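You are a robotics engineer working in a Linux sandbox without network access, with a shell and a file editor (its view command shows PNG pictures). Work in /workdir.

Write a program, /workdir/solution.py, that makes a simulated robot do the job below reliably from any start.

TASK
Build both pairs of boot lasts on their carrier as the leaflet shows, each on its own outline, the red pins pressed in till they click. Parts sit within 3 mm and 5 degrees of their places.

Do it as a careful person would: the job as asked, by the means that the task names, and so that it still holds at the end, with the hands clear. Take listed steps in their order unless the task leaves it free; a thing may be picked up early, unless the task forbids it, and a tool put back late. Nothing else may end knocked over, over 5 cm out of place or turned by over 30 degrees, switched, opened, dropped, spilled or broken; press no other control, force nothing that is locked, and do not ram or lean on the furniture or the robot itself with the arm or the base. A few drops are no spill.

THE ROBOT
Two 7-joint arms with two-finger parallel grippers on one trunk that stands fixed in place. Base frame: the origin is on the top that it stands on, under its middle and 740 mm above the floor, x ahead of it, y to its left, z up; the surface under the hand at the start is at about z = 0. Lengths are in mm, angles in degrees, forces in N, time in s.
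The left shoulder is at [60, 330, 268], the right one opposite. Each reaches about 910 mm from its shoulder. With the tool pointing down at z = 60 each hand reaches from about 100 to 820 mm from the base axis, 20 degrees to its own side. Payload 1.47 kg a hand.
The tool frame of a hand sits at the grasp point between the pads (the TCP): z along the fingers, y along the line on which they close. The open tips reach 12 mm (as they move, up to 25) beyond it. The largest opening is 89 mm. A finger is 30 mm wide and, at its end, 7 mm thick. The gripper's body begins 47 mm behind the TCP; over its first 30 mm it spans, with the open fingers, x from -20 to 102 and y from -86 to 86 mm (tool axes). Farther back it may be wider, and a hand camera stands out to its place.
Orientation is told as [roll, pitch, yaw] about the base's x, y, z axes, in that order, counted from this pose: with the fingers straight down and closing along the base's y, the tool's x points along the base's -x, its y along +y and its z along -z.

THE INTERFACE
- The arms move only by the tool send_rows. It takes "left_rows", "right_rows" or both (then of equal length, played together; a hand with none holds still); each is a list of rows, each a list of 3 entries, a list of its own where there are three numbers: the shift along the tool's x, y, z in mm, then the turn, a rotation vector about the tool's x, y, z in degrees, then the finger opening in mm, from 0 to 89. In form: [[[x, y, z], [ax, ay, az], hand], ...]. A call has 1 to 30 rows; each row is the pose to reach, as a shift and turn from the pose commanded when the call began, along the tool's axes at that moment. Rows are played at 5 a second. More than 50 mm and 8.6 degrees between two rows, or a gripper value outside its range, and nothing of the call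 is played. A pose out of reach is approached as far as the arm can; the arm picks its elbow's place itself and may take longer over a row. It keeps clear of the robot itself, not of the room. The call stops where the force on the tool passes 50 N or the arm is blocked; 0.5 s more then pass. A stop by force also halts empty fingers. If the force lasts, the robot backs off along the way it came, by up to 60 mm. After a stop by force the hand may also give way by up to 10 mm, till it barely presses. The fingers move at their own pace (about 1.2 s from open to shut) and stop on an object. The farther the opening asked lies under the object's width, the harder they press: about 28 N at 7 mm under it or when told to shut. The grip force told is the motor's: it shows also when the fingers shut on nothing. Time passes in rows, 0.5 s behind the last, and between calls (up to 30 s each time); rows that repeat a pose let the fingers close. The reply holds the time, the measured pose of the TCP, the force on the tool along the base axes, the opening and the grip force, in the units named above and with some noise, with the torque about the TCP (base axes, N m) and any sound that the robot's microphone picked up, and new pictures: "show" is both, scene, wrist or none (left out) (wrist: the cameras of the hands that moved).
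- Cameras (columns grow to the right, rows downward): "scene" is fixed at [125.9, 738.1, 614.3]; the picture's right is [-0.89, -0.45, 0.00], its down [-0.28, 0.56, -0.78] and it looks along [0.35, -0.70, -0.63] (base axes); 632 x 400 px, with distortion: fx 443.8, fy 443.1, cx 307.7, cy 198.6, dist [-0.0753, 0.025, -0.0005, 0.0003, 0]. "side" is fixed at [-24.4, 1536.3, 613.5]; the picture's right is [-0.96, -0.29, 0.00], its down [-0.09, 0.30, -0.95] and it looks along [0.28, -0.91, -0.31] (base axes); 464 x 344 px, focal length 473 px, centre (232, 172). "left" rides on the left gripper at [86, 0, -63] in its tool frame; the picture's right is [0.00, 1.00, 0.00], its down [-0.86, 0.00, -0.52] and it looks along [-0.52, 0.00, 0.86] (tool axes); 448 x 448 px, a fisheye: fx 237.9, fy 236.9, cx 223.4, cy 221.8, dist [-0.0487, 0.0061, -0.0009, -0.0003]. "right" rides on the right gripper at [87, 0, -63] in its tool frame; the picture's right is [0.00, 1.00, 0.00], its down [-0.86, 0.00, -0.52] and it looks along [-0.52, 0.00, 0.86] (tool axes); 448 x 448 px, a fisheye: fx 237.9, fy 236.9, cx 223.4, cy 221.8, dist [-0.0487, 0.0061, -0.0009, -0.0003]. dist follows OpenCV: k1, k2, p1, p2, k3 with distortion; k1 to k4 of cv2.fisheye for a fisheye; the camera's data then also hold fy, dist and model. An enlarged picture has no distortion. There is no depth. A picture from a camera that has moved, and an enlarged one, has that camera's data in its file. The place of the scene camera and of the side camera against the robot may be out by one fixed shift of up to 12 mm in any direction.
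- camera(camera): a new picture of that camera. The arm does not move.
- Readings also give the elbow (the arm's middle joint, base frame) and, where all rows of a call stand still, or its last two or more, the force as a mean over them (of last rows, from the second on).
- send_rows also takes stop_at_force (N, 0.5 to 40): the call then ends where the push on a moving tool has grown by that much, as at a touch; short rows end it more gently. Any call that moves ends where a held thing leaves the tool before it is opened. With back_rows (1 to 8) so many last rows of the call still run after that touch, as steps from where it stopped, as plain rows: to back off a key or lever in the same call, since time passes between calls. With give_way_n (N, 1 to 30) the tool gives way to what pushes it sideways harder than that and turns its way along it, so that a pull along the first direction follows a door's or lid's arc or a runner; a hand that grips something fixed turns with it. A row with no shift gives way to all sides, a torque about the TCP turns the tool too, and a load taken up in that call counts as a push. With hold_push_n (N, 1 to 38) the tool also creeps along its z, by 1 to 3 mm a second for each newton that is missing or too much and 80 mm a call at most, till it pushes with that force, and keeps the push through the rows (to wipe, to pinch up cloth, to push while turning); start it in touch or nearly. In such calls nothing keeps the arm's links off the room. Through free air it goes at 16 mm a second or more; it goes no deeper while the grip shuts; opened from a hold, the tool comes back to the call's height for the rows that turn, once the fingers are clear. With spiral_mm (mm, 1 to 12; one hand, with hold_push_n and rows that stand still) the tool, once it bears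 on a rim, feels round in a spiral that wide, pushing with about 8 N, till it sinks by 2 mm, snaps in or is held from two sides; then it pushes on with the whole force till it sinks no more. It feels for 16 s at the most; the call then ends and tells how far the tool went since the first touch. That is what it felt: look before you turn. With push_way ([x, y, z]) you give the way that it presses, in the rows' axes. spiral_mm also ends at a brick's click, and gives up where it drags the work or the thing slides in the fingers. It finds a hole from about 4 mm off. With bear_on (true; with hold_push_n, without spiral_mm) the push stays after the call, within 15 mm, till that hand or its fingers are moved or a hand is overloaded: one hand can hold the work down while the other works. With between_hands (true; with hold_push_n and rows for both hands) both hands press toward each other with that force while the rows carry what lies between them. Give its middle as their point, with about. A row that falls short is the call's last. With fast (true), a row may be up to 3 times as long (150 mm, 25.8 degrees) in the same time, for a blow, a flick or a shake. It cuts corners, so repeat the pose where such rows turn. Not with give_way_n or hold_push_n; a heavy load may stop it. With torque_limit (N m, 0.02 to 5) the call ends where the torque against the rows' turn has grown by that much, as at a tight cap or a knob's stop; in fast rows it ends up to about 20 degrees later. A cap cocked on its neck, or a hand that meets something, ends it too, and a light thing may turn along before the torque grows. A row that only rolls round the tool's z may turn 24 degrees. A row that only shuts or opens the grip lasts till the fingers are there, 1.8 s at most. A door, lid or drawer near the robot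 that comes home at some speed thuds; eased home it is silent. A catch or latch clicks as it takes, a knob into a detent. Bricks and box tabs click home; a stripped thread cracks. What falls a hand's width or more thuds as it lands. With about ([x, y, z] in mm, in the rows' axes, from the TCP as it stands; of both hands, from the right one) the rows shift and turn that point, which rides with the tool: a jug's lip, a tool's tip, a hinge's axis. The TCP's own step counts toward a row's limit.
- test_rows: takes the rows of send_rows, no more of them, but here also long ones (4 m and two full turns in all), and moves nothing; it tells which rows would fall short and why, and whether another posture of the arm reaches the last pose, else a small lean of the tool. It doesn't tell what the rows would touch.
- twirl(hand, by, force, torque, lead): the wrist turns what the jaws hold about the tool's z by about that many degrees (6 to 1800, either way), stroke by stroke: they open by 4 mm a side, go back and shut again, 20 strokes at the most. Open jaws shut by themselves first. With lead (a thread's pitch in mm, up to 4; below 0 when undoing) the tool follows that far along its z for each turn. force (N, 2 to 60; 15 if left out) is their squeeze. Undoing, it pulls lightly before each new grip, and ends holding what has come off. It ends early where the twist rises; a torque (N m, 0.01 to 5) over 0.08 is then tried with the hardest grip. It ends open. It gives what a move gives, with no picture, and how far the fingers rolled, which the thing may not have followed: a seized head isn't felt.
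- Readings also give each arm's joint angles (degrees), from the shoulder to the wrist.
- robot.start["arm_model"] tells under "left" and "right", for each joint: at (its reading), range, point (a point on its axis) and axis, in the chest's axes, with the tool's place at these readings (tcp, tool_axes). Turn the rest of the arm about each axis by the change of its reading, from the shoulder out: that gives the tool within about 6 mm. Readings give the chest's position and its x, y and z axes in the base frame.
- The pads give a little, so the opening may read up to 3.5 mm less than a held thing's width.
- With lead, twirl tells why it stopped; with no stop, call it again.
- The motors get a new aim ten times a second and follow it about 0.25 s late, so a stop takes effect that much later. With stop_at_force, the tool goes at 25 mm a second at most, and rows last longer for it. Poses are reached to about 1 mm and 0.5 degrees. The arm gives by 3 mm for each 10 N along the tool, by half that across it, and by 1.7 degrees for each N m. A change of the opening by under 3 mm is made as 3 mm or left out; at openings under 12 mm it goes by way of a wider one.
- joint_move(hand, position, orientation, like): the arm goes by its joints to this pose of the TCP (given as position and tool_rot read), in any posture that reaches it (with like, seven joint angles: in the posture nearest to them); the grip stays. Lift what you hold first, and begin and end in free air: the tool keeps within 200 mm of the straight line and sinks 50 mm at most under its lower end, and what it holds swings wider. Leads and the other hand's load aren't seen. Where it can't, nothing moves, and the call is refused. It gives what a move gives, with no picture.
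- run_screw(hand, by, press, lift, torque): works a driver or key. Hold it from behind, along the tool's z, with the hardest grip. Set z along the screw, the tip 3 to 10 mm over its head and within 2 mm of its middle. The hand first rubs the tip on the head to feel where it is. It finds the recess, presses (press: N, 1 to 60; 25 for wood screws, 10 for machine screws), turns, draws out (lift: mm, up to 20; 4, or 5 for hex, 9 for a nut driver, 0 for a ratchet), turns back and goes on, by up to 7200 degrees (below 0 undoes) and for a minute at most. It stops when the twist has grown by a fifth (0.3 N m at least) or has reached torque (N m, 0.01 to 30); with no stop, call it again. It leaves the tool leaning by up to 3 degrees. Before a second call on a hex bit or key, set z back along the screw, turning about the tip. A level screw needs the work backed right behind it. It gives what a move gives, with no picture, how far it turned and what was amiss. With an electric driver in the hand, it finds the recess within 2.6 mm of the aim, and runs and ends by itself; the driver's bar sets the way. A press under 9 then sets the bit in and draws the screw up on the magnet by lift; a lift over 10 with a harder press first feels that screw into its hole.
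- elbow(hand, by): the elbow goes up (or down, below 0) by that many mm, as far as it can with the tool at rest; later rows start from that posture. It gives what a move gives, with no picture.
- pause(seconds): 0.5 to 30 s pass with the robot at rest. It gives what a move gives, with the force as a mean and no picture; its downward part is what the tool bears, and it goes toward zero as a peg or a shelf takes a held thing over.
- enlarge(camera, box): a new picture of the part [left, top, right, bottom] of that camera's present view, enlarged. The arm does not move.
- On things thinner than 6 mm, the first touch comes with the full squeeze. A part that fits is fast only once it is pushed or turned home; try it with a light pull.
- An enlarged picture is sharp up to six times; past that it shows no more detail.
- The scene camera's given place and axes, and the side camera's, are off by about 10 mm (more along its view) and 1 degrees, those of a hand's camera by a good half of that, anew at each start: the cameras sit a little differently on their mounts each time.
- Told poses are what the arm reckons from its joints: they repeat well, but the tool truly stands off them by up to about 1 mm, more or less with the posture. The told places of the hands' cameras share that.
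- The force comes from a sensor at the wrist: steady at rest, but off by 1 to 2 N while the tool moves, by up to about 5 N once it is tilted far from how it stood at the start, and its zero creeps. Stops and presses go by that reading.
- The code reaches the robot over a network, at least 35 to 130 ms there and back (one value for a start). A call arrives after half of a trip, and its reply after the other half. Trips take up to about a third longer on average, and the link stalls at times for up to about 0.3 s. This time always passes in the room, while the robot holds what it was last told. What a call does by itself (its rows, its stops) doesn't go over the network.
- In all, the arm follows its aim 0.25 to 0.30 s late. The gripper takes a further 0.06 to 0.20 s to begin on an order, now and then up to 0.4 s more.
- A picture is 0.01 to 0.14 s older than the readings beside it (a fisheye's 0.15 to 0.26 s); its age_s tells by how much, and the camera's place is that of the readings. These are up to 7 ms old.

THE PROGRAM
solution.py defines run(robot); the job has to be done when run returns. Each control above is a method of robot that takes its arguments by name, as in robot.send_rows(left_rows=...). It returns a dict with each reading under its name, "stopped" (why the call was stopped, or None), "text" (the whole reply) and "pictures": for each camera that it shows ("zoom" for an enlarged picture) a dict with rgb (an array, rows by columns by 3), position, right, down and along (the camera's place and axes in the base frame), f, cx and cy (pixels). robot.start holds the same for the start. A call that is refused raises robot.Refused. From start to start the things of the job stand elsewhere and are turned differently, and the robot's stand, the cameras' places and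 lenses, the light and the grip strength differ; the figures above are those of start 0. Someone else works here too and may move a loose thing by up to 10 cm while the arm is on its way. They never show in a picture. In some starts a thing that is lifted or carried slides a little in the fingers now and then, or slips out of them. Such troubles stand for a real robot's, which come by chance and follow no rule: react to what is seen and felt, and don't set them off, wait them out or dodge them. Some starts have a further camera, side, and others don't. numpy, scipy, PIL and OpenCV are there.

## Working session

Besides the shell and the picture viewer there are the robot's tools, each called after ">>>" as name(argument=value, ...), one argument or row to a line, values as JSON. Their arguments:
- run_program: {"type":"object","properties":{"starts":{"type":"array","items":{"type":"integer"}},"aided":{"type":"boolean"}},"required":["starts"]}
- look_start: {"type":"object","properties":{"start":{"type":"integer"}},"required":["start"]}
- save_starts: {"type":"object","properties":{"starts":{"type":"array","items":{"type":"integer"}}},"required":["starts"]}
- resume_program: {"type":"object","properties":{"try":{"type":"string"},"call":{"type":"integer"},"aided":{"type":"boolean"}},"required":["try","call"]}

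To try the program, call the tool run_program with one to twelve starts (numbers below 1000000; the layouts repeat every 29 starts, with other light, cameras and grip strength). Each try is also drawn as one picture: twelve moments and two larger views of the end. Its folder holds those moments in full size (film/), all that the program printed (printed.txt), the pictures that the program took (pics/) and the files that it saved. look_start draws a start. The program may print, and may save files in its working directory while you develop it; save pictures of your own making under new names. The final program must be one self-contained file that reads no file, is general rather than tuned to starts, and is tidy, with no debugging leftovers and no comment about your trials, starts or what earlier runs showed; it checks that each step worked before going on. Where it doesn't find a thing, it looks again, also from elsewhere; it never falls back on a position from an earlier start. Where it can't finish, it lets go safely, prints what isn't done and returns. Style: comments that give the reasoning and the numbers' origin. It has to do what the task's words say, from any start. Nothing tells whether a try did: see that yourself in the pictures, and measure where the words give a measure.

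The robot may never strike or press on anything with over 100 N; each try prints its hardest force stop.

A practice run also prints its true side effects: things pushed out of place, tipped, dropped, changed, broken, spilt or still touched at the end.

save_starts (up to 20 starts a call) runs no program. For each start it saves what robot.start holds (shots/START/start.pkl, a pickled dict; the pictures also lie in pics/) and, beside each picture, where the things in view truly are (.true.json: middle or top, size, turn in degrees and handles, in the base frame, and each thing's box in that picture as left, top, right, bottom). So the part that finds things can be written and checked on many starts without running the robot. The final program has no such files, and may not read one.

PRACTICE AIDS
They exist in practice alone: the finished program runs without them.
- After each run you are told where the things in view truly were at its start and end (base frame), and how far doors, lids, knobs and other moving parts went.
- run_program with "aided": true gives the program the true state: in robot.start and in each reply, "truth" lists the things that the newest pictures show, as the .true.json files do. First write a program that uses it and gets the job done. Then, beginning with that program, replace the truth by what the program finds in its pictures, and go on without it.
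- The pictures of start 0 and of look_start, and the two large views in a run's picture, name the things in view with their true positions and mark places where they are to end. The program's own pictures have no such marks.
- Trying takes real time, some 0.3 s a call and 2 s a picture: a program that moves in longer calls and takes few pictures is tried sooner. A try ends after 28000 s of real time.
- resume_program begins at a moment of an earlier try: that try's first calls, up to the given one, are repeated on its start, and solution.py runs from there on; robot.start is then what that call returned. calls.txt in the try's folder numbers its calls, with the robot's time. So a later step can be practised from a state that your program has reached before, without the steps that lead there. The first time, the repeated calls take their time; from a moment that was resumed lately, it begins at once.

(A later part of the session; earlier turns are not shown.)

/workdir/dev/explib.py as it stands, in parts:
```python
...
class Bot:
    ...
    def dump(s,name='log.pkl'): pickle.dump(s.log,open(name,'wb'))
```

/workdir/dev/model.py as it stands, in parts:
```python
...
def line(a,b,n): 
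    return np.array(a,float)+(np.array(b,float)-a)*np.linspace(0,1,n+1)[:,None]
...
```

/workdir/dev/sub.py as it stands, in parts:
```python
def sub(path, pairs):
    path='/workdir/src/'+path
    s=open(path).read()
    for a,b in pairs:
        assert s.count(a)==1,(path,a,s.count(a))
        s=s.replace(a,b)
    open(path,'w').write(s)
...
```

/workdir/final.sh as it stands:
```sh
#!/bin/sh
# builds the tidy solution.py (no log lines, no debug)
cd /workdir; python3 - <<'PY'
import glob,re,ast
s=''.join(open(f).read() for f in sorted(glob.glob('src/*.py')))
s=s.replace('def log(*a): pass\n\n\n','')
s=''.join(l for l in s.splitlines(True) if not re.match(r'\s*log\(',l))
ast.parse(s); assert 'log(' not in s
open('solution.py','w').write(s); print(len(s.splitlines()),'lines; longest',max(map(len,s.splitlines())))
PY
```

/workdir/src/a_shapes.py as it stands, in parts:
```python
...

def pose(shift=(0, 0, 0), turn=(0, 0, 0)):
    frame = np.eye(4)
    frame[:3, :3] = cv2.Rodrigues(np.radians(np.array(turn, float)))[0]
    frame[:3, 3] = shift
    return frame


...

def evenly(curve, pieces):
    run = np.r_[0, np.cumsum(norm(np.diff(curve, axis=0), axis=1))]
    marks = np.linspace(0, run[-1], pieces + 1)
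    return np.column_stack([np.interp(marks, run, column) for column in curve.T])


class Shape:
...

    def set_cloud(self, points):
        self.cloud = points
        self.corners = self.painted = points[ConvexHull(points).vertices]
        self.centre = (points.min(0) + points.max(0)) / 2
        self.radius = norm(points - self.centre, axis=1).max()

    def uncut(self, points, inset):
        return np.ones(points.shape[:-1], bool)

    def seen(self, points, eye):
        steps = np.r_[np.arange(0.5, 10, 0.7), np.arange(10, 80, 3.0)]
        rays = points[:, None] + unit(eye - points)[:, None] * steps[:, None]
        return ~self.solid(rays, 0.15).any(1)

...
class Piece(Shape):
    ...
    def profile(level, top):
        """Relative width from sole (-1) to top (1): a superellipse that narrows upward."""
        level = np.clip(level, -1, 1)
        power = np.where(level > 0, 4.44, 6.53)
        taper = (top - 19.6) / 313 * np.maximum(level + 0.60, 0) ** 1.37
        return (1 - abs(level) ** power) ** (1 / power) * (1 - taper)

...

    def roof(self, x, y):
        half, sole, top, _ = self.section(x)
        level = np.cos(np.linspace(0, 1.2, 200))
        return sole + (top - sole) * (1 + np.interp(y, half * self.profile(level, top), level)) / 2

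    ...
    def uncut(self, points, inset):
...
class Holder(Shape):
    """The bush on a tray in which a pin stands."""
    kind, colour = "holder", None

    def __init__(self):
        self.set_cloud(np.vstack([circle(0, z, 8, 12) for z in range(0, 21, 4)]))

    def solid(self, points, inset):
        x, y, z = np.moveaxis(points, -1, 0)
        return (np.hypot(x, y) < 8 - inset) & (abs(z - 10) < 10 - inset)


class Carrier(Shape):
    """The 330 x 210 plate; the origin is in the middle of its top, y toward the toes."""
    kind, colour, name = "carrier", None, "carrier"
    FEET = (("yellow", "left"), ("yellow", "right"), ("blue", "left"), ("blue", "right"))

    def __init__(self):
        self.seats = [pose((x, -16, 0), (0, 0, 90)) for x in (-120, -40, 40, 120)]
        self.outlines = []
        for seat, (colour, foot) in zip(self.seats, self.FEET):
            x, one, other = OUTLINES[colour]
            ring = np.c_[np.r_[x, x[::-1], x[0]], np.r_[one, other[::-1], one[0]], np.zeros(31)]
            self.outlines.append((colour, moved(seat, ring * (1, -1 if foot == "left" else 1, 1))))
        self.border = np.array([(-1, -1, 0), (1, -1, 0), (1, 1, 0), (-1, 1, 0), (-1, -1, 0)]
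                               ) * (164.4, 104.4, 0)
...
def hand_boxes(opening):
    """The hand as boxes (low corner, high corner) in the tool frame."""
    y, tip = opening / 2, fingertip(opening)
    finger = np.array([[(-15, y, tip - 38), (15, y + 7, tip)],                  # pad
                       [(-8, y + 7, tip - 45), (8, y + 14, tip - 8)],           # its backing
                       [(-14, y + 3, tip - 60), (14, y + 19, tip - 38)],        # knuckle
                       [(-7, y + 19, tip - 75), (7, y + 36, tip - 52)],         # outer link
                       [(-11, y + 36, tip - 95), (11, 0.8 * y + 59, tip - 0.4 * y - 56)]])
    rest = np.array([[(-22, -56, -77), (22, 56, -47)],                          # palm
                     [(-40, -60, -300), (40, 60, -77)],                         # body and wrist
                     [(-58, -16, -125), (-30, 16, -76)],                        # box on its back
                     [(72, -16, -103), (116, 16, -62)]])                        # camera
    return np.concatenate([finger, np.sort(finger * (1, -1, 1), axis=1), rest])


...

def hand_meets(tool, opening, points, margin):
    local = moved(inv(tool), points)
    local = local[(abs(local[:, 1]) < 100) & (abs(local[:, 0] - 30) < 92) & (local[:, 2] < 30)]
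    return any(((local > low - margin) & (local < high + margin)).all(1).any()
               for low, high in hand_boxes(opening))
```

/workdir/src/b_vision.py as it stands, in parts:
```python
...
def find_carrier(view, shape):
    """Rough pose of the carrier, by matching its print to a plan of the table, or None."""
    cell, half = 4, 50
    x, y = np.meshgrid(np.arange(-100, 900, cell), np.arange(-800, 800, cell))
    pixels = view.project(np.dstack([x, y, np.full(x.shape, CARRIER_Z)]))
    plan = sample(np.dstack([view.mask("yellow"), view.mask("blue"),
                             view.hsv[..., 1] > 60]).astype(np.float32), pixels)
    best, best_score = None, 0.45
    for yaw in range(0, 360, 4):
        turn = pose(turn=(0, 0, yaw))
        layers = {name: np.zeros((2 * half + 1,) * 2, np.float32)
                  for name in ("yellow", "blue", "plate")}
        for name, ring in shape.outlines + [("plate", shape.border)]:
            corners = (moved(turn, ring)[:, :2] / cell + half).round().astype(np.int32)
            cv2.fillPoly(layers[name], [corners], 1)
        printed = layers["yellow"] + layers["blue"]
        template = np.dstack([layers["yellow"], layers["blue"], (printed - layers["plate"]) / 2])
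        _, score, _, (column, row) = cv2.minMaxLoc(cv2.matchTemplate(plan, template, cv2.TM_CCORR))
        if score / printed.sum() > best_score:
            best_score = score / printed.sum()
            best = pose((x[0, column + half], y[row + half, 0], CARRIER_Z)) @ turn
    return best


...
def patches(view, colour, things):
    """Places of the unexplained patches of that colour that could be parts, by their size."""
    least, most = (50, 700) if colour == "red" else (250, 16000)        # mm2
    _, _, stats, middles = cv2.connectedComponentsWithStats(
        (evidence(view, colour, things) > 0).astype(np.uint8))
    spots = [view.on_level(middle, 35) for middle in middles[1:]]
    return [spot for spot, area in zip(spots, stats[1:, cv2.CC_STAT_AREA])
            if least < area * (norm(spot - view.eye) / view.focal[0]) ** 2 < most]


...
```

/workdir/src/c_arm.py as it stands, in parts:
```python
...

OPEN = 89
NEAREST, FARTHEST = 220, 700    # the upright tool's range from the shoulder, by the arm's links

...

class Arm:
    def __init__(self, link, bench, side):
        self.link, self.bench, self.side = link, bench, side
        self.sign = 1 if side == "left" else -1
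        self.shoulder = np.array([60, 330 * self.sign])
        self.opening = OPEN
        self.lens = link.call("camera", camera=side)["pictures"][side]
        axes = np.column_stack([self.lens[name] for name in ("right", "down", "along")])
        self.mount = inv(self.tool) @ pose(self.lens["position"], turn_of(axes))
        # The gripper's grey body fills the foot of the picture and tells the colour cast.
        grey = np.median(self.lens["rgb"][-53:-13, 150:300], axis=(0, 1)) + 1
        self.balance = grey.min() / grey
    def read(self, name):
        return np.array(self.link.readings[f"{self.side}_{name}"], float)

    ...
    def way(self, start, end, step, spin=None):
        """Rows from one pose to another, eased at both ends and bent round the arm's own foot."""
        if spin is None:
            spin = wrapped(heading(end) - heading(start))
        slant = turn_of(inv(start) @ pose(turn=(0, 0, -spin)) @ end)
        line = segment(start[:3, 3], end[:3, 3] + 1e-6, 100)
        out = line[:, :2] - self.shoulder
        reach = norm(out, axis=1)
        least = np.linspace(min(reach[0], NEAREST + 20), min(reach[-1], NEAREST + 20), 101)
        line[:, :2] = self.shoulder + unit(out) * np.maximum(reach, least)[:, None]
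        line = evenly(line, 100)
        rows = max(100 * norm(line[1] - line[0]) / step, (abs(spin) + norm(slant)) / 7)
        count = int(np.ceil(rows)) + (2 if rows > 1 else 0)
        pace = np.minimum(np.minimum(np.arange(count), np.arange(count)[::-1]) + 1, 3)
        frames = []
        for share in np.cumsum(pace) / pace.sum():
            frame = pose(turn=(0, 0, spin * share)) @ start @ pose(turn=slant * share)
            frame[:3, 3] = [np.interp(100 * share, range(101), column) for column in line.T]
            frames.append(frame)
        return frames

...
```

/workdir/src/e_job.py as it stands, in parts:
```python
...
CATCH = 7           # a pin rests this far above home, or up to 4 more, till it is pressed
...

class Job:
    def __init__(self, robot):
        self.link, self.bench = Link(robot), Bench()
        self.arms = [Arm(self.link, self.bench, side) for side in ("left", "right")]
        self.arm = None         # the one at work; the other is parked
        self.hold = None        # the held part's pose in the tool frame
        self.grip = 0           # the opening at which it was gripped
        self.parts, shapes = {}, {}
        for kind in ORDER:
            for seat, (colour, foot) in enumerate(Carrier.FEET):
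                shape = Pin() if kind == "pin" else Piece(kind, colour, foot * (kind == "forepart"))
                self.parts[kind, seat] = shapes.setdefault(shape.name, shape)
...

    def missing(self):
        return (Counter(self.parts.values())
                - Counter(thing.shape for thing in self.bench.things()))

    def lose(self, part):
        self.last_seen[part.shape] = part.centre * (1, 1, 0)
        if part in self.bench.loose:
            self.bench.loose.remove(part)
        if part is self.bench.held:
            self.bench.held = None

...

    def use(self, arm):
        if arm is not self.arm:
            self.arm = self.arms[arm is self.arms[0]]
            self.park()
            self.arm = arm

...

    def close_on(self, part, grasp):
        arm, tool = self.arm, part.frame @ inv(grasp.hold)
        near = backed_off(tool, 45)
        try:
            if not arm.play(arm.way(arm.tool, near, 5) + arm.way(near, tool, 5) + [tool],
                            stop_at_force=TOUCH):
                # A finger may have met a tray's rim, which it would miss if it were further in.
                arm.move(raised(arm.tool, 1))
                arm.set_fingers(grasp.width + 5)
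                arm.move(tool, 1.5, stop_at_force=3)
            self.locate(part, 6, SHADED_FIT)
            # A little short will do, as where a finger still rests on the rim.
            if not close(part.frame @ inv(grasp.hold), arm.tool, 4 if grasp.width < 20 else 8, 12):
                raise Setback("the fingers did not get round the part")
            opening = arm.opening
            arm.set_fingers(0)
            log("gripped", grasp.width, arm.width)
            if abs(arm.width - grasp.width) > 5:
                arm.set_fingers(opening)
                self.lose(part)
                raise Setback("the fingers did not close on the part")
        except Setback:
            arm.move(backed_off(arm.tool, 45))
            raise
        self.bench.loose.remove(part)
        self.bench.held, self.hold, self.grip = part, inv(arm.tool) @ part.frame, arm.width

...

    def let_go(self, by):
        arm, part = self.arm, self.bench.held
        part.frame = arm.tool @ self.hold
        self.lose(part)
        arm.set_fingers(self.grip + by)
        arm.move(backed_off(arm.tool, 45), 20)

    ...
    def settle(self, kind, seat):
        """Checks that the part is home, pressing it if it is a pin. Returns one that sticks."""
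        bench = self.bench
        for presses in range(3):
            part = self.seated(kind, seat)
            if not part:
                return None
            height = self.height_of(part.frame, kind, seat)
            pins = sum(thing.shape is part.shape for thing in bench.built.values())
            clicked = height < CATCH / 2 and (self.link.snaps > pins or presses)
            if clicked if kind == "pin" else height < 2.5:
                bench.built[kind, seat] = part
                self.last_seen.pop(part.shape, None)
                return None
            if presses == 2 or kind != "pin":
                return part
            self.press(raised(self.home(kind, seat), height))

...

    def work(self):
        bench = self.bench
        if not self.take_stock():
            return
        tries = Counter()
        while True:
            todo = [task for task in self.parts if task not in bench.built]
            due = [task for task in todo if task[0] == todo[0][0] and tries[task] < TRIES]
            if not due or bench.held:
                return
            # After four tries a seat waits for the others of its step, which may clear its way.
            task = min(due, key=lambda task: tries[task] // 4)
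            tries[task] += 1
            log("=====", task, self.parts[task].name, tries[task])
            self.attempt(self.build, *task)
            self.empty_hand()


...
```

>>> run_program(
  starts=[2,5,8,13],
)

```text
start 2: the program ran to its end; ended at 1239 s after 658 calls; force stops 0; side effects: none; picture: runs/048_start2/film.png
truly, at the start (base frame, mm): last carrier middle [278.0, -139.0, 14.0], turned -174.0 degrees; yellow heel piece middle [485.0, 177.0, 42.0], turned 2.0 degrees; yellow left forepart middle [242.0, -394.0, 25.0], turned 5.0 degrees; yellow instep block middle [383.0, 75.0, 27.0], turned 2.0 degrees; yellow heel piece middle [468.0, -384.0, 42.0], turned 0.0 degrees; yellow right forepart middle [258.0, 184.0, 25.0], turned -3.0 degrees; yellow instep block middle [371.0, -495.0, 27.0], turned 0.0 degrees; blue heel piece middle [481.0, 73.0, 42.0], turned 0.0 degrees; blue left forepart middle [253.0, -501.0, 26.0], turned 3.0 degrees; blue instep block middle [384.0, 181.0, 27.0], turned 0.0 degrees; blue heel piece middle [469.0, -489.0, 42.0], turned -1.0 degrees; blue right forepart middle [264.0, 78.0, 26.0], turned -4.0 degrees; blue instep block middle [368.0, -389.0, 27.0], turned -1.0 degrees; red lock pin middle [342.0, 129.0, 28.0], turned 89.0 degrees; red lock pin middle [432.0, 127.0, 28.0], turned 89.0 degrees; red lock pin middle [328.0, -443.0, 28.0], turned 92.0 degrees
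truly, at the end (base frame, mm): last carrier middle [278.0, -139.0, 14.0], turned -174.0 degrees; yellow heel piece middle [314.0, -92.0, 49.0], turned -85.0 degrees; yellow left forepart middle [399.0, -153.0, 32.0], turned -84.0 degrees; yellow instep block middle [318.0, -137.0, 64.0], turned -85.0 degrees; yellow heel piece middle [394.0, -84.0, 49.0], turned -85.0 degrees; yellow right forepart middle [322.0, -162.0, 32.0], turned -85.0 degrees; yellow instep block middle [398.0, -128.0, 64.0], turned -85.0 degrees; blue heel piece middle [234.0, -97.0, 49.0], turned -84.0 degrees; blue left forepart middle [240.0, -176.0, 34.0], turned -84.0 degrees; blue instep block middle [159.0, -152.0, 64.0], turned -85.0 degrees; blue heel piece middle [154.0, -105.0, 49.0], turned -84.0 degrees; blue right forepart middle [164.0, -184.0, 34.0], turned -85.0 degrees; blue instep block middle [240.0, -144.0, 64.0], turned -84.0 degrees; red lock pin middle [240.0, -152.0, 52.0], turned -30.0 degrees; red lock pin middle [160.0, -160.0, 52.0], turned 3.0 degrees; red lock pin middle [319.0, -146.0, 52.0], turned -110.0 degrees
real 1885 calls 658 sim 1239.2

start 5: the program ran to its end; ended at 1298 s after 691 calls; force stops 1, the hardest at 50 N; side effects: none; picture: runs/048_start5/film.png
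truly, at the start (base frame, mm): last carrier middle [395.0, -18.0, 14.0], turned -83.0 degrees; yellow heel piece middle [452.0, 316.0, 42.0], turned 10.0 degrees; yellow left forepart middle [287.0, -269.0, 25.0], turned 4.0 degrees; yellow instep block middle [364.0, 201.0, 27.0], turned 10.0 degrees; yellow heel piece middle [514.0, -262.0, 42.0], turned -1.0 degrees; yellow right forepart middle [226.0, 292.0, 25.0], turned 5.0 degrees; yellow instep block middle [415.0, -372.0, 27.0], turned -1.0 degrees; blue heel piece middle [461.0, 213.0, 42.0], turned 8.0 degrees; blue left forepart middle [297.0, -376.0, 26.0], turned 2.0 degrees; blue instep block middle [351.0, 307.0, 27.0], turned 8.0 degrees; blue heel piece middle [513.0, -367.0, 42.0], turned -2.0 degrees; blue right forepart middle [246.0, 188.0, 26.0], turned 4.0 degrees; blue instep block middle [414.0, -266.0, 27.0], turned -2.0 degrees; red lock pin middle [317.0, 249.0, 28.0], turned 97.0 degrees; red lock pin middle [406.0, 260.0, 28.0], turned 97.0 degrees; red lock pin middle [373.0, -320.0, 28.0], turned 91.0 degrees
truly, at the end (base frame, mm): last carrier middle [395.0, -18.0, 14.0], turned -83.0 degrees; yellow heel piece middle [337.0, 96.0, 49.0], turned 7.0 degrees; yellow left forepart middle [406.0, 103.0, 32.0], turned 7.0 degrees; yellow instep block middle [393.0, 22.0, 64.0], turned 7.0 degrees; yellow heel piece middle [347.0, 16.0, 49.0], turned 8.0 degrees; yellow right forepart middle [418.0, 27.0, 32.0], turned 7.0 degrees; yellow instep block middle [381.0, 101.0, 64.0], turned 7.0 degrees; blue heel piece middle [363.0, -143.0, 49.0], turned 7.0 degrees; blue left forepart middle [433.0, -56.0, 34.0], turned 7.0 degrees; blue instep block middle [400.0, -57.0, 64.0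], turned 7.0 degrees; blue heel piece middle [354.0, -63.0, 49.0], turned 7.0 degrees; blue right forepart middle [442.0, -131.0, 34.0], turned 7.0 degrees; blue instep block middle [410.0, -138.0, 64.0], turned 7.0 degrees; red lock pin middle [389.0, 102.0, 52.0], turned 104.0 degrees; red lock pin middle [401.0, 23.0, 52.0], turned -69.0 degrees; red lock pin middle [418.0, -137.0, 52.0], turned 129.0 degrees
solution.py:1602: UserWarning: Gimbal lock detected. Setting third angle to zero since it is not possible to uniquely determine all angles.
  log("grasp", arm.side, part.frame, "tool", tool, "hold", grasp.hold, grasp.width)
real 1400 calls 691 sim 1297.8

start 8: the program ran to its end; ended at 1284 s after 690 calls; force stops 0; side effects: none; picture: runs/048_start8/film.png
truly, at the start (base frame, mm): last carrier middle [317.0, -29.0, 14.0], turned 11.0 degrees; yellow heel piece middle [465.0, 314.0, 42.0], turned 12.0 degrees; yellow left forepart middle [315.0, -280.0, 25.0], turned 12.0 degrees; yellow instep block middle [382.0, 196.0, 27.0], turned 12.0 degrees; yellow heel piece middle [539.0, -243.0, 42.0], turned 7.0 degrees; yellow right forepart middle [240.0, 281.0, 25.0], turned 7.0 degrees; yellow instep block middle [456.0, -365.0, 27.0], turned 7.0 degrees; blue heel piece middle [478.0, 211.0, 42.0], turned 10.0 degrees; blue left forepart middle [339.0, -385.0, 26.0], turned 10.0 degrees; blue instep block middle [365.0, 301.0, 27.0], turned 10.0 degrees; blue heel piece middle [552.0, -347.0, 42.0], turned 6.0 degrees; blue right forepart middle [264.0, 178.0, 26.0], turned 6.0 degrees; blue instep block middle [440.0, -260.0, 27.0], turned 6.0 degrees; red lock pin middle [332.0, 242.0, 28.0], turned 99.0 degrees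; red lock pin middle [421.0, 256.0, 28.0], turned 99.0 degrees; red lock pin middle [407.0, -319.0, 28.0], turned 99.0 degrees
truly, at the end (base frame, mm): last carrier middle [317.0, -29.0, 14.0], turned 11.0 degrees; yellow heel piece middle [286.0, -80.0, 49.0], turned 101.0 degrees; yellow left forepart middle [195.0, -26.0, 32.0], turned 101.0 degrees; yellow instep block middle [278.0, -37.0, 64.0], turned 101.0 degrees; yellow heel piece middle [207.0, -95.0, 49.0], turned 101.0 degrees; yellow right forepart middle [271.0, -12.0, 32.0], turned 101.0 degrees; yellow instep block middle [199.0, -52.0, 64.0], turned 101.0 degrees; blue heel piece middle [444.0, -52.0, 49.0], turned 102.0 degrees; blue left forepart middle [352.0, 11.0, 34.0], turned 101.0 degrees; blue instep block middle [434.0, -5.0, 64.0], turned 101.0 degrees; blue heel piece middle [365.0, -67.0, 49.0], turned 101.0 degrees; blue right forepart middle [426.0, 26.0, 34.0], turned 101.0 degrees; blue instep block middle [356.0, -21.0, 64.0], turned 101.0 degrees; red lock pin middle [276.0, -28.0, 52.0], turned 91.0 degrees; red lock pin middle [197.0, -43.0, 52.0], turned 152.0 degrees; red lock pin middle [354.0, -13.0, 52.0], turned -159.0 degrees
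real 2397 calls 690 sim 1283.9

start 13: the program ran to its end; ended at 1622 s after 833 calls; force stops 0; side effects: none; picture: runs/048_start13/film.png
truly, at the start (base frame, mm): last carrier middle [337.0, -263.0, 14.0], turned -103.0 degrees; yellow heel piece middle [501.0, 48.0, 42.0], turned -9.0 degrees; yellow left forepart middle [152.0, -461.0, 25.0], turned -8.0 degrees; yellow instep block middle [381.0, -32.0, 27.0], turned -9.0 degrees; yellow heel piece middle [375.0, -503.0, 42.0], turned -13.0 degrees; yellow right forepart middle [281.0, 100.0, 25.0], turned -14.0 degrees; yellow instep block middle [255.0, -589.0, 27.0], turned -13.0 degrees; blue heel piece middle [476.0, -53.0, 42.0], turned -11.0 degrees; blue left forepart middle [139.0, -568.0, 26.0], turned -10.0 degrees; blue instep block middle [404.0, 72.0, 27.0], turned -11.0 degrees; blue heel piece middle [351.0, -605.0, 42.0], turned -14.0 degrees; blue right forepart middle [265.0, -5.0, 26.0], turned -15.0 degrees; blue instep block middle [276.0, -485.0, 27.0], turned -14.0 degrees; red lock pin middle [352.0, 29.0, 28.0], turned 78.0 degrees; red lock pin middle [440.0, 10.0, 28.0], turned 78.0 degrees; red lock pin middle [225.0, -529.0, 28.0], turned 79.0 degrees
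truly, at the end (base frame, mm): last carrier middle [337.0, -263.0, 14.0], turned -103.0 degrees; yellow heel piece middle [305.0, -214.0, 49.0], turned -14.0 degrees; yellow left forepart middle [390.0, -152.0, 32.0], turned -13.0 degrees; yellow instep block middle [348.0, -225.0, 64.0], turned -14.0 degrees; yellow heel piece middle [322.0, -136.0, 49.0], turned -13.0 degrees; yellow right forepart middle [373.0, -229.0, 32.0], turned -13.0 degrees; yellow instep block middle [365.0, -145.0, 64.0], turned -13.0 degrees; blue heel piece middle [283.0, -291.0, 49.0], turned -13.0 degrees; blue left forepart middle [360.0, -311.0, 34.0], turned -13.0 degrees; blue instep block middle [329.0, -302.0, 64.0], turned -13.0 degrees; blue heel piece middle [264.0, -370.0, 49.0], turned -13.0 degrees; blue right forepart middle [343.0, -386.0, 34.0], turned -13.0 degrees; blue instep block middle [311.0, -380.0, 64.0], turned -13.0 degrees; red lock pin middle [373.0, -147.0, 52.0], turned 97.0 degrees; red lock pin middle [319.0, -382.0, 52.0], turned 61.0 degrees; red lock pin middle [337.0, -303.0, 52.0], turned 95.0 degrees
solution.py:1602: UserWarning: Gimbal lock detected. Setting third angle to zero since it is not possible to uniquely determine all angles.
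  log("grasp", arm.side, part.frame, "tool", tool, "hold", grasp.hold, grasp.width)
real 1838 calls 833 sim 1621.5
```

```bash
cd /workdir && ./final.sh && grep -n -B8 -A6 "STOP.*50\|STOP.*force on" runs/048_start5/log.txt | cut -c1-200 | head -60; grep -c INJECT runs/048_*/log.txt; grep -h SETBACK runs/048_*/log.txt | cut -c12- | sort | uniq -c
```

```text
1939 lines; longest 100
53- 71  112.3    fit yellow heel piece 1.00 [-0.   1.   0.4]r[-0.1 -0.3  0.9]
54- 71  112.3 hold [ 20.1   0.8 -37.5]r[ 0.1 -0.   0.9] 39.20 1.00
55- 72  112.3    fit carrier 1.00 [-1.1  1.2  0.2]r[0.  0.1 0.3]
56- 74  114.5    fit yellow heel piece 0.99 [-0.   0.  -0.1]r[0.  0.1 0.1]
57- 74  114.5 hold [ 20.1   0.8 -37.5]r[0.1 0.1 1. ] 39.20 0.99
58- 76  119.5    fit yellow heel piece 0.97 [ 0.1 -0.   0.1]r[-0.  -0.3  0.1]
59- 76  119.5 hold [ 20.3   0.8 -37.4]r[ 0.1 -0.2  1.1] 39.20 0.97
60- 76  119.5 in [0.7 0.3 8.5]r[-0.  -0.4  0.2] [ 0.1  0.  -0.8]
61: 77  122.4    STOP stopped in row 10 (left hand): the force on the tool changed by as much as was asked; the 
62- 77  122.4 sunk [-0.  0.  0.]r[ 0.4  0.1 -0.3] [-0.1  0.2  0.3]
63- 81  128.0    fit yellow heel piece 0.99 [-0.4  0.6 -0.5]r[ 0.1 -0.1 -0.6]
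64- 81  128.0 seated 0.99 [-0.4  0.6 -0.6]r[ 0.1 -0.1 -0.6] 0
65- 81  128.0 ===== ('heel piece', 1) yellow heel piece 1
66- 81  128.0 grasp right [ 540.7 -263.4    5.9]r[-0.1 -0.1 -1. ] tool [ 520.7 -262.9   43.8]r[179.9  -0.1  -1. ] hold [20. -0. 38.]r[-180.    0.    0.] 38.93
67- 82  132.9    J left [-3.8, -6.4, -35.5, 110.5, -4.2, 74.7, -37.9] [398.9, 629.9, 301.7] [-0.3, -0.2, -179.8]
--
73- 92  151.7    fit yellow heel piece 0.99 [3.1 0.1 1. ]r[ 0.1 -4.1 -0.1]
74- 92  151.7 hold [ 23.2  -0.  -37.3]r[ 0.1 -3.9  0. ] 38.90 0.99
75- 93  151.7    fit carrier 1.00 [ 1.1 -0.5  0. ]r[-0.  -0.  -0.3]
76- 95  154.0    fit yellow heel piece 0.95 [-0.1  0.  -0.1]r[ 0.   0.3 -0. ]
77- 95  154.0 hold [ 23.   -0.  -37.4]r[ 0.2 -3.6  0. ] 38.90 0.95
78- 97  159.1    fit yellow heel piece 0.97 [-0.1 -0.  -0.1]r[-0.   0.5 -0.1]
79- 97  159.1 hold [ 23.   -0.  -37.5]r[ 0.1 -3.2 -0. ] 38.90 0.97
80- 97  159.1 in [ 0.4 -0.5  8.1]r[-0.4  0.6 -0. ] [ 0.7  0.5 -0.9]
81: 98  162.1    STOP stopped in row 12 (right hand): the force on the tool changed by as much as was asked; the
82- 98  162.1 sunk [ 0.5  0.1 -0.1]r[ 0.2  0.  -0.1] [0.1 0.  0.4]
83-102  167.4    fit yellow heel piece 0.99 [ 0.2  0.4 -0.2]r[-0.  -0.1 -0.1]
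84-102  167.4 seated 0.99 [ 0.2  0.4 -0.2]r[-0.  -0.1 -0.1] 0
85-102  167.4 ===== ('heel piece', 2) blue heel piece 1
86-102  167.4 grasp right [ 542.4 -368.5    5. ]r[ 0.1  0.  -2. ] tool [ 522.4 -367.9   43. ]r[-179.9    0.    -2. ] hold [20. -0. 38.]r[-180.    0.    0.] 41.68
87-103  171.6    J right [1.9, 5.5, -6.9, 126.8, 1.3, 47.4, -3.6] [521.7, -369.1, 135.6] [-0.3, 0.4, 177.8]
--
92-110  184.2    fit blue heel piece 0.98 [0.2 0.5 0.3]r[-0.  -0.4  0.4]
93-110  184.2 hold [ 20.3  -0.1 -37.6]r[-0.1 -0.4  0.5] 42.30 0.98
94-111  184.2    fit carrier 1.00 [-0.1 -0.3 -0.1]r[-0. -0. -0.]
95-113  186.5    fit blue heel piece 0.99 [ 0.   0.  -0.1]r[ 0.  -0.  -0.1]
96-113  186.5 hold [ 20.4  -0.1 -37.6]r[-0.1 -0.4  0.5] 42.30 0.99
97-115  191.2    fit blue heel piece 0.98 [ 0.1 -0.   0.1]r[-0.  -0.3 -0. ]
98-115  191.2 hold [ 20.5  -0.1 -37.6]r[-0.1 -0.7  0.4] 42.30 0.98
99-115  191.2 in [ 0.2 -0.2  7.8]r[-0.3 -0.6 -0.1] [ 0.2  0.5 -0.7]
100:116  194.2    STOP stopped in row 12 (right hand): the force on the tool changed by as much as was asked; the
101-116  194.2 sunk [-0.2  0.6  0.2]r[0.2 0.1 0. ] [0.4 0.  0.7]
102-120  199.5    fit blue heel piece 0.97 [-0.7  0.5 -0.2]r[ 0. -0. -0.]
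103-120  199.5 seated 0.97 [-0.6  0.5 -0.1]r[ 0. -0. -0.] 0
104-120  199.5 ===== ('heel piece', 3) blue heel piece 1
105-120  199.5 grasp left [491.1 217.6   4.9]r[ 0.1 -0.   8.3] tool [471.3 214.6  42.9]r[-179.9   -0.     8.3] hold [20. -0. 38.]r[-180.    0.    0.] 41.68
106-121  204.7    J right [-4.8, -6.7, -34.8, 111.1, -3.8, 74.0, -38.4] [398.8, -630.3, 300.1] [0.1, 0.3, 179.9]
--
112-131  223.8    fit blue heel piece 1.00 [-0.3  1.2  0.1]r[-0.   0.   1.3]
113-131  223.8 hold [ 19.6   0.7 -37.9]r[-0.2  0.1  1.5] 42.30 1.00
114-132  223.8    fit carrier 1.00 [-0.9 -0.6  0.2]r[ 0.  -0.   0.3]
115-134  226.1    fit blue heel piece 0.97 [ 0.1  0.  -0. ]r[0.  0.  0.1]
116-134  226.1 hold [ 19.7   0.7 -37.9]r[-0.1  0.1  1.6] 42.30 0.97
117-136  230.8    fit blue heel piece 0.98 [ 0.1 -0.   0.1]r[-0.  -0.4 -0. ]
118-136  230.8 hold [ 19.8   0.7 -37.8]r[-0.2 -0.3  1.6] 42.30 0.98
119-136  230.8 in [-0.2 -0.8  8.4]r[-0.2 -0.3  0.3] [ 0.   0.2 -1.1]
120:137  234.0    STOP stopped in row 12 (left hand): the force on the tool changed by as much as was asked; the 
121-137  234.0 sunk [-0.1 -0.2  0.1]r[ 0.3 -0.2 -0.2] [-0.3  0.7  0.3]
122-141  239.3    fit blue heel piece 0.95 [-0.4  0.2 -0.6]r[ 0.2 -0.1 -0.4]
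123-141  239.3 seated 0.96 [-0.3  0.2 -0.5]r[ 0.2 -0.1 -0.4] 0
runs/048_start13/log.txt:8
runs/048_start2/log.txt:8
runs/048_start5/log.txt:8
runs/048_start8/log.txt:8
     32 SETBACK build injected
      4 SETBACK build the fingers cannot get at the part
      1 SETBACK build the fingers did not get round the part
      1 SETBACK build the part did not come down to the table
      6 SETBACK build the part is not where it was
      1 SETBACK build the part slipped out of the fingers
      1 SETBACK hover the part is out of reach
```

```bash
cd /workdir && grep -h STOP runs/048_start5/log.txt | cut -c12- | sed 's/row [0-9]*//' | sort | uniq -c; grep -n "pressed\|STOP.*pass\|STOP.*limit\|STOP.*N" runs/048_start5/log.txt | cut -c1-200 | head -60
```

```text
     10    STOP stopped in  (left hand): the force on the tool changed by as much as was asked; the 
      1    STOP stopped in  (left hand): the force on the tool changed by as much as was asked; the c
      1    STOP stopped in  (left hand): the force on the tool passed its limit at 50 N (the readings
     11    STOP stopped in  (right hand): the force on the tool changed by as much as was asked; the
409:475  883.2 pressed 1 [-0.3  0.1  0.4]r[-0.2 -0.1  0.3] [-0.4  0.   0.8] [0. 0. 0.] 0
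410:476  884.9 pressed 5 [0.2 0.5 1.6]r[-0.3  0.   0.3] [-0.5  0.2  5.2] [-0.1  0.1 -4. ] 0
411:477  886.5 pressed 10 [0.6 1.1 2.8]r[-0.4  0.   0.3] [-1.2  0.7 10.1] [-0.5  0.5 -8. ] 0
412:478  888.1 pressed 15 [0.7 1.  3.7]r[-0.5  0.1  0.3] [-1.1  0.9 15.2] [ -1.7   1.7 -12. ] 0
414:479  889.8 pressed 14 [-0.3 -0.5  7.8]r[-0.6  0.2  0.3] [-0.7  0.4 14.4] [ -3.    2.8 -16. ] 1
415:480  891.4 pressed 22 [-0.1 -0.1  8.3]r[-0.6  0.1  0.3] [-2.6  2.3 22.3] [ -3.2   2.7 -20. ] 1
494:585 1127.8 pressed 0 [ 0.2 -0.3  0.5]r[ 0.1  0.2 -0.5] [-0.1  0.   0.2] [0. 0. 0.] 0
495:586 1129.4 pressed 6 [0.7 0.2 1.3]r[-0.1  0.2 -0.5] [-0.1  0.8  5.9] [-0.1 -0.2 -4. ] 0
496:587 1131.0 pressed 7 [0.4 0.5 4.2]r[-0.1  0.2 -0.4] [-0.5  0.8  7.2] [-0.7  0.4 -8. ] 0
497:588 1132.7 pressed 12 [0.8 0.5 4.7]r[-0.3  0.2 -0.4] [-1.   1.  11.5] [ -1.3   1.2 -12. ] 0
498:589 1134.3 pressed 18 [ 0.5 -0.2  6.1]r[-0.5  0.3 -0.4] [-1.1  1.  17.8] [ -2.5   2.1 -16. ] 0
499:590 1136.0 pressed 23 [0.6 0.5 6.7]r[-0.6  0.4 -0.4] [-1.   2.  22.9] [ -3.4   2.5 -20. ] 0
500:591 1137.3    STOP stopped in row 4 (left hand): the force on the tool passed its limit at 50 N (the readings
502:591 1137.3 pressed 0 [ 0.1 -1.4 10.8]r[-0.4  0.3 -0.4] [0.2 0.  0. ] [ -4.5   4.  -24. ] 1
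503:592 1138.9 pressed 8 [ 0.5  0.2 10.7]r[-0.6  0.2 -0.4] [-2.   2.1  7.8] [ -4.3   3.  -28. ] 1
539:641 1217.0 pressed 1 [0.6 0.4 0.9]r[ 0.2 -0.1  0.3] [0.5 0.3 0.7] [0. 0. 0.] 0
540:642 1218.6 pressed 8 [ 1.4 -0.5  1.2]r[0.2 0.  0.3] [ 0.  -0.7  7.5] [-0.2  0.4 -4. ] 0
541:643 1220.2 pressed 12 [ 1.5 -0.2  2.2]r[0.3 0.  0.3] [-0.9 -0.6 11.9] [-1.1 -0.4 -8. ] 0
543:644 1221.9 pressed 12 [0.6 0.1 6.2]r[-0.1 -0.   0.2] [ 0.3  0.3 11.7] [ -2.6  -1.1 -12. ] 1
544:645 1223.5 pressed 17 [ 0.8 -0.4  7.2]r[-0.1 -0.   0.2] [-0.8 -0.8 17.4] [ -2.9  -0.9 -16. ] 1
576:681 1280.4 pressed 0 [0.1 0.2 0.7]r[0.1 0.3 0.1] [-0.4 -0.5  0.1] [0. 0. 0.] 0
577:682 1282.0 pressed 6 [1.3 0.3 1.1]r[0.2 0.4 0.1] [-1.1 -1.   5.9] [-0.3 -0.2 -4. ] 0
578:683 1283.7 pressed 10 [0.8 0.2 2.4]r[0.2 0.4 0.1] [-1.  -1.  10.3] [-1.9 -0.7 -8. ] 0
579:684 1285.3 pressed 15 [ 0.3 -0.1  3.3]r[0.2 0.6 0.2] [-0.9 -1.3 14.8] [ -3.1  -1.2 -12. ] 0
581:685 1287.0 pressed 16 [0.2 0.6 7.5]r[0.2 0.6 0.1] [-1.  -2.1 15.6] [ -3.8  -2.1 -16. ] 1
582:686 1288.6 pressed 23 [0.3 0.7 7.6]r[0.3 0.7 0.1] [-3.1 -1.7 23.1] [ -4.6  -2.9 -20. ] 1
```

```bash
cd /workdir && cp solution.py /tmp/before_comments.py && cat > /tmp/tidy2.py <<'EOF'
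import sys; sys.path.insert(0,'dev')
from sub import sub
def doc(head,text,indent=8):
    return (head+"\n", head+"\n"+" "*indent+'"""'+text+'"""\n')
sub('a_shapes.py',[
doc("def pose(shift=(0, 0, 0), turn=(0, 0, 0)):","A frame from its origin and a rotation vector.",4),
doc("def evenly(curve, pieces):","The same curve, cut into pieces of equal length.",4),
doc("    def set_cloud(self, points):","Points that stand for the shape in collision checks; `painted` spans its colour."),
doc("    def seen(self, points, eye):","Which points the shape itself does not hide; no ray runs over 80 mm inside it."),
('''        """Relative width from sole (-1) to top (1): a superellipse that narrows upward."""
''','''        """Relative width from sole (-1) to top (1): a superellipse that narrows upward.

        Its constants are fitted to the parts' silhouettes, like the cross-sections.
        """
'''),
doc("    def roof(self, x, y):","Height of the skin over that point of the sole."),
('''    def uncut(self, points, inset):
        x, y, z =''','''    def uncut(self, points, inset):
        """Which points lie on this piece's side of the cuts, by at least the inset."""
        x, y, z ='''),
('''    """The bush on a tray in which a pin stands."""''','''    """The bush on a tray in which a pin stands, 16 wide and 20 high."""'''),
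('''    """The 330 x 210 plate; the origin is in the middle of its top, y toward the toes."""
''','''    """The 330 x 210 plate; the origin is in the middle of its top, y toward the toes.

    Its four outlines lie 80 apart, each with a 20 x 8 peg for the heel piece.
    """
'''),
('''    """The hand as boxes (low corner, high corner) in the tool frame."""''',
 '''    """The hand as boxes (low corner, high corner) in the tool frame, from its data and photos."""'''),
doc("def hand_meets(tool, opening, points, margin):","Whether any point is within the margin of the hand; those beyond its span are skipped.",4),
])
sub('b_vision.py',[
('''    """Rough pose of the carrier, by matching its print to a plan of the table, or None."""
    cell, half = 4, 50
''','''    """Rough pose of the carrier, by matching its print to a plan of the table, or None."""
    cell, half = 4, 50      # 50 cells of 4 mm cover half the plate's diagonal
'''),
('''    least, most = (50, 700) if colour == "red" else (250, 16000)        # mm2
''','''    # In mm2: a pin's head shows about 200, a piece 1000 to 6000 unless it is partly hidden.
    least, most = (50, 700) if colour == "red" else (250, 16000)
'''),
])
sub('c_arm.py',[
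("OPEN = 89\n","OPEN = 89                       # the fingers' largest opening\n"),
("class Arm:\n",'class Arm:\n    """One arm with its hand and camera. Poses are the TCP\'s, in the base frame."""\n\n'),
('''        rows = max(100 * norm(line[1] - line[0]) / step,''','''        # 7 degrees a row leaves some room under the robot's limit of 8.6.
        rows = max(100 * norm(line[1] - line[0]) / step,'''),
])
sub('e_job.py',[
("class Job:\n",'class Job:\n    """The leaflet\'s steps, each with its check, and the ways back from a setback."""\n\n'),
doc("    def missing(self):","The shapes of which fewer are known than the job takes."),
doc("    def lose(self, part):","Strikes the part off the known things, so that it is looked for before it is used."),
doc("    def use(self, arm):","Makes this the arm at work, after parking the other."),
doc("    def close_on(self, part, grasp):","Lowers the open fingers round the part, looks once more, and checks the grip."),
('''            if abs(arm.width - grasp.width) > 5:
''','''            if abs(arm.width - grasp.width) > 5:    # the pads give by up to 3.5
'''),
doc("    def let_go(self, by):","Opens the fingers by that much and lifts them off the part."),
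('''            clicked = height < CATCH / 2 and (self.link.snaps > pins or presses)
''','''            # A pin is past its catch only by a press or with a click; the job allows 3 mm.
            clicked = height < CATCH / 2 and (self.link.snaps > pins or presses)
'''),
doc("    def work(self):","Does each of the leaflet's steps on all four lasts before it begins the next."),
])
EOF
python3 /tmp/tidy2.py && ./final.sh && python3 dev/unused.py && python3 - <<'EOF'
import ast
def strip(p):
    t=ast.parse(open(p).read())
    for n in ast.walk(t):
        if isinstance(n,(ast.FunctionDef,ast.ClassDef,ast.Module)) and ast.get_docstring(n): n.body=n.body[1:]
    return ast.dump(t)
print('same code:',strip('/tmp/before_comments.py')==strip('/workdir/solution.py'))
EOF
awk 'length>100' solution.py; grep -n -i "trial\|\bruns\b\|starts\|debug\|truth\|open(" solution.py; cp solution.py /tmp/final_v1.py
```

```text
1965 lines; longest 100
unused local uncut {'inset'}
unused local solid {'inset'}
unused local surcharge {'arm'}
unused attrs set()
undefined set()
same code: True
175:        """Which points the shape itself does not hide; no ray runs over 80 mm inside it."""
603:    """What seems to lie under the table's top is in truth that much nearer to the camera."""
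1226:# heel's top edge; below the tenon's 4 mm taper the part runs against the heel, because drawn
1769:        """Starts the held part on its peg or in its slot. Returns False if this grip won't do."""
1832:        # The narrow search keeps to the part's edge where the printed outline runs beside it.
1908:        """Runs a step, and returns whether it came to its end."""
```

```bash
cd /workdir && python3 - <<'EOF'
import random
random.seed(20270104)
res=list(range(29)); random.shuffle(res)
print([r+29*random.randrange(100,30000) for r in res])
EOF
```

```text
[419501, 622611, 838215, 30803, 503084, 209330, 816040, 661403, 523499, 100395, 848100, 33132, 537516, 453933, 509350, 642067, 478765, 471079, 730587, 584015, 576010, 704805, 843550, 578967, 590881, 245848, 344073, 414760, 322792]
```

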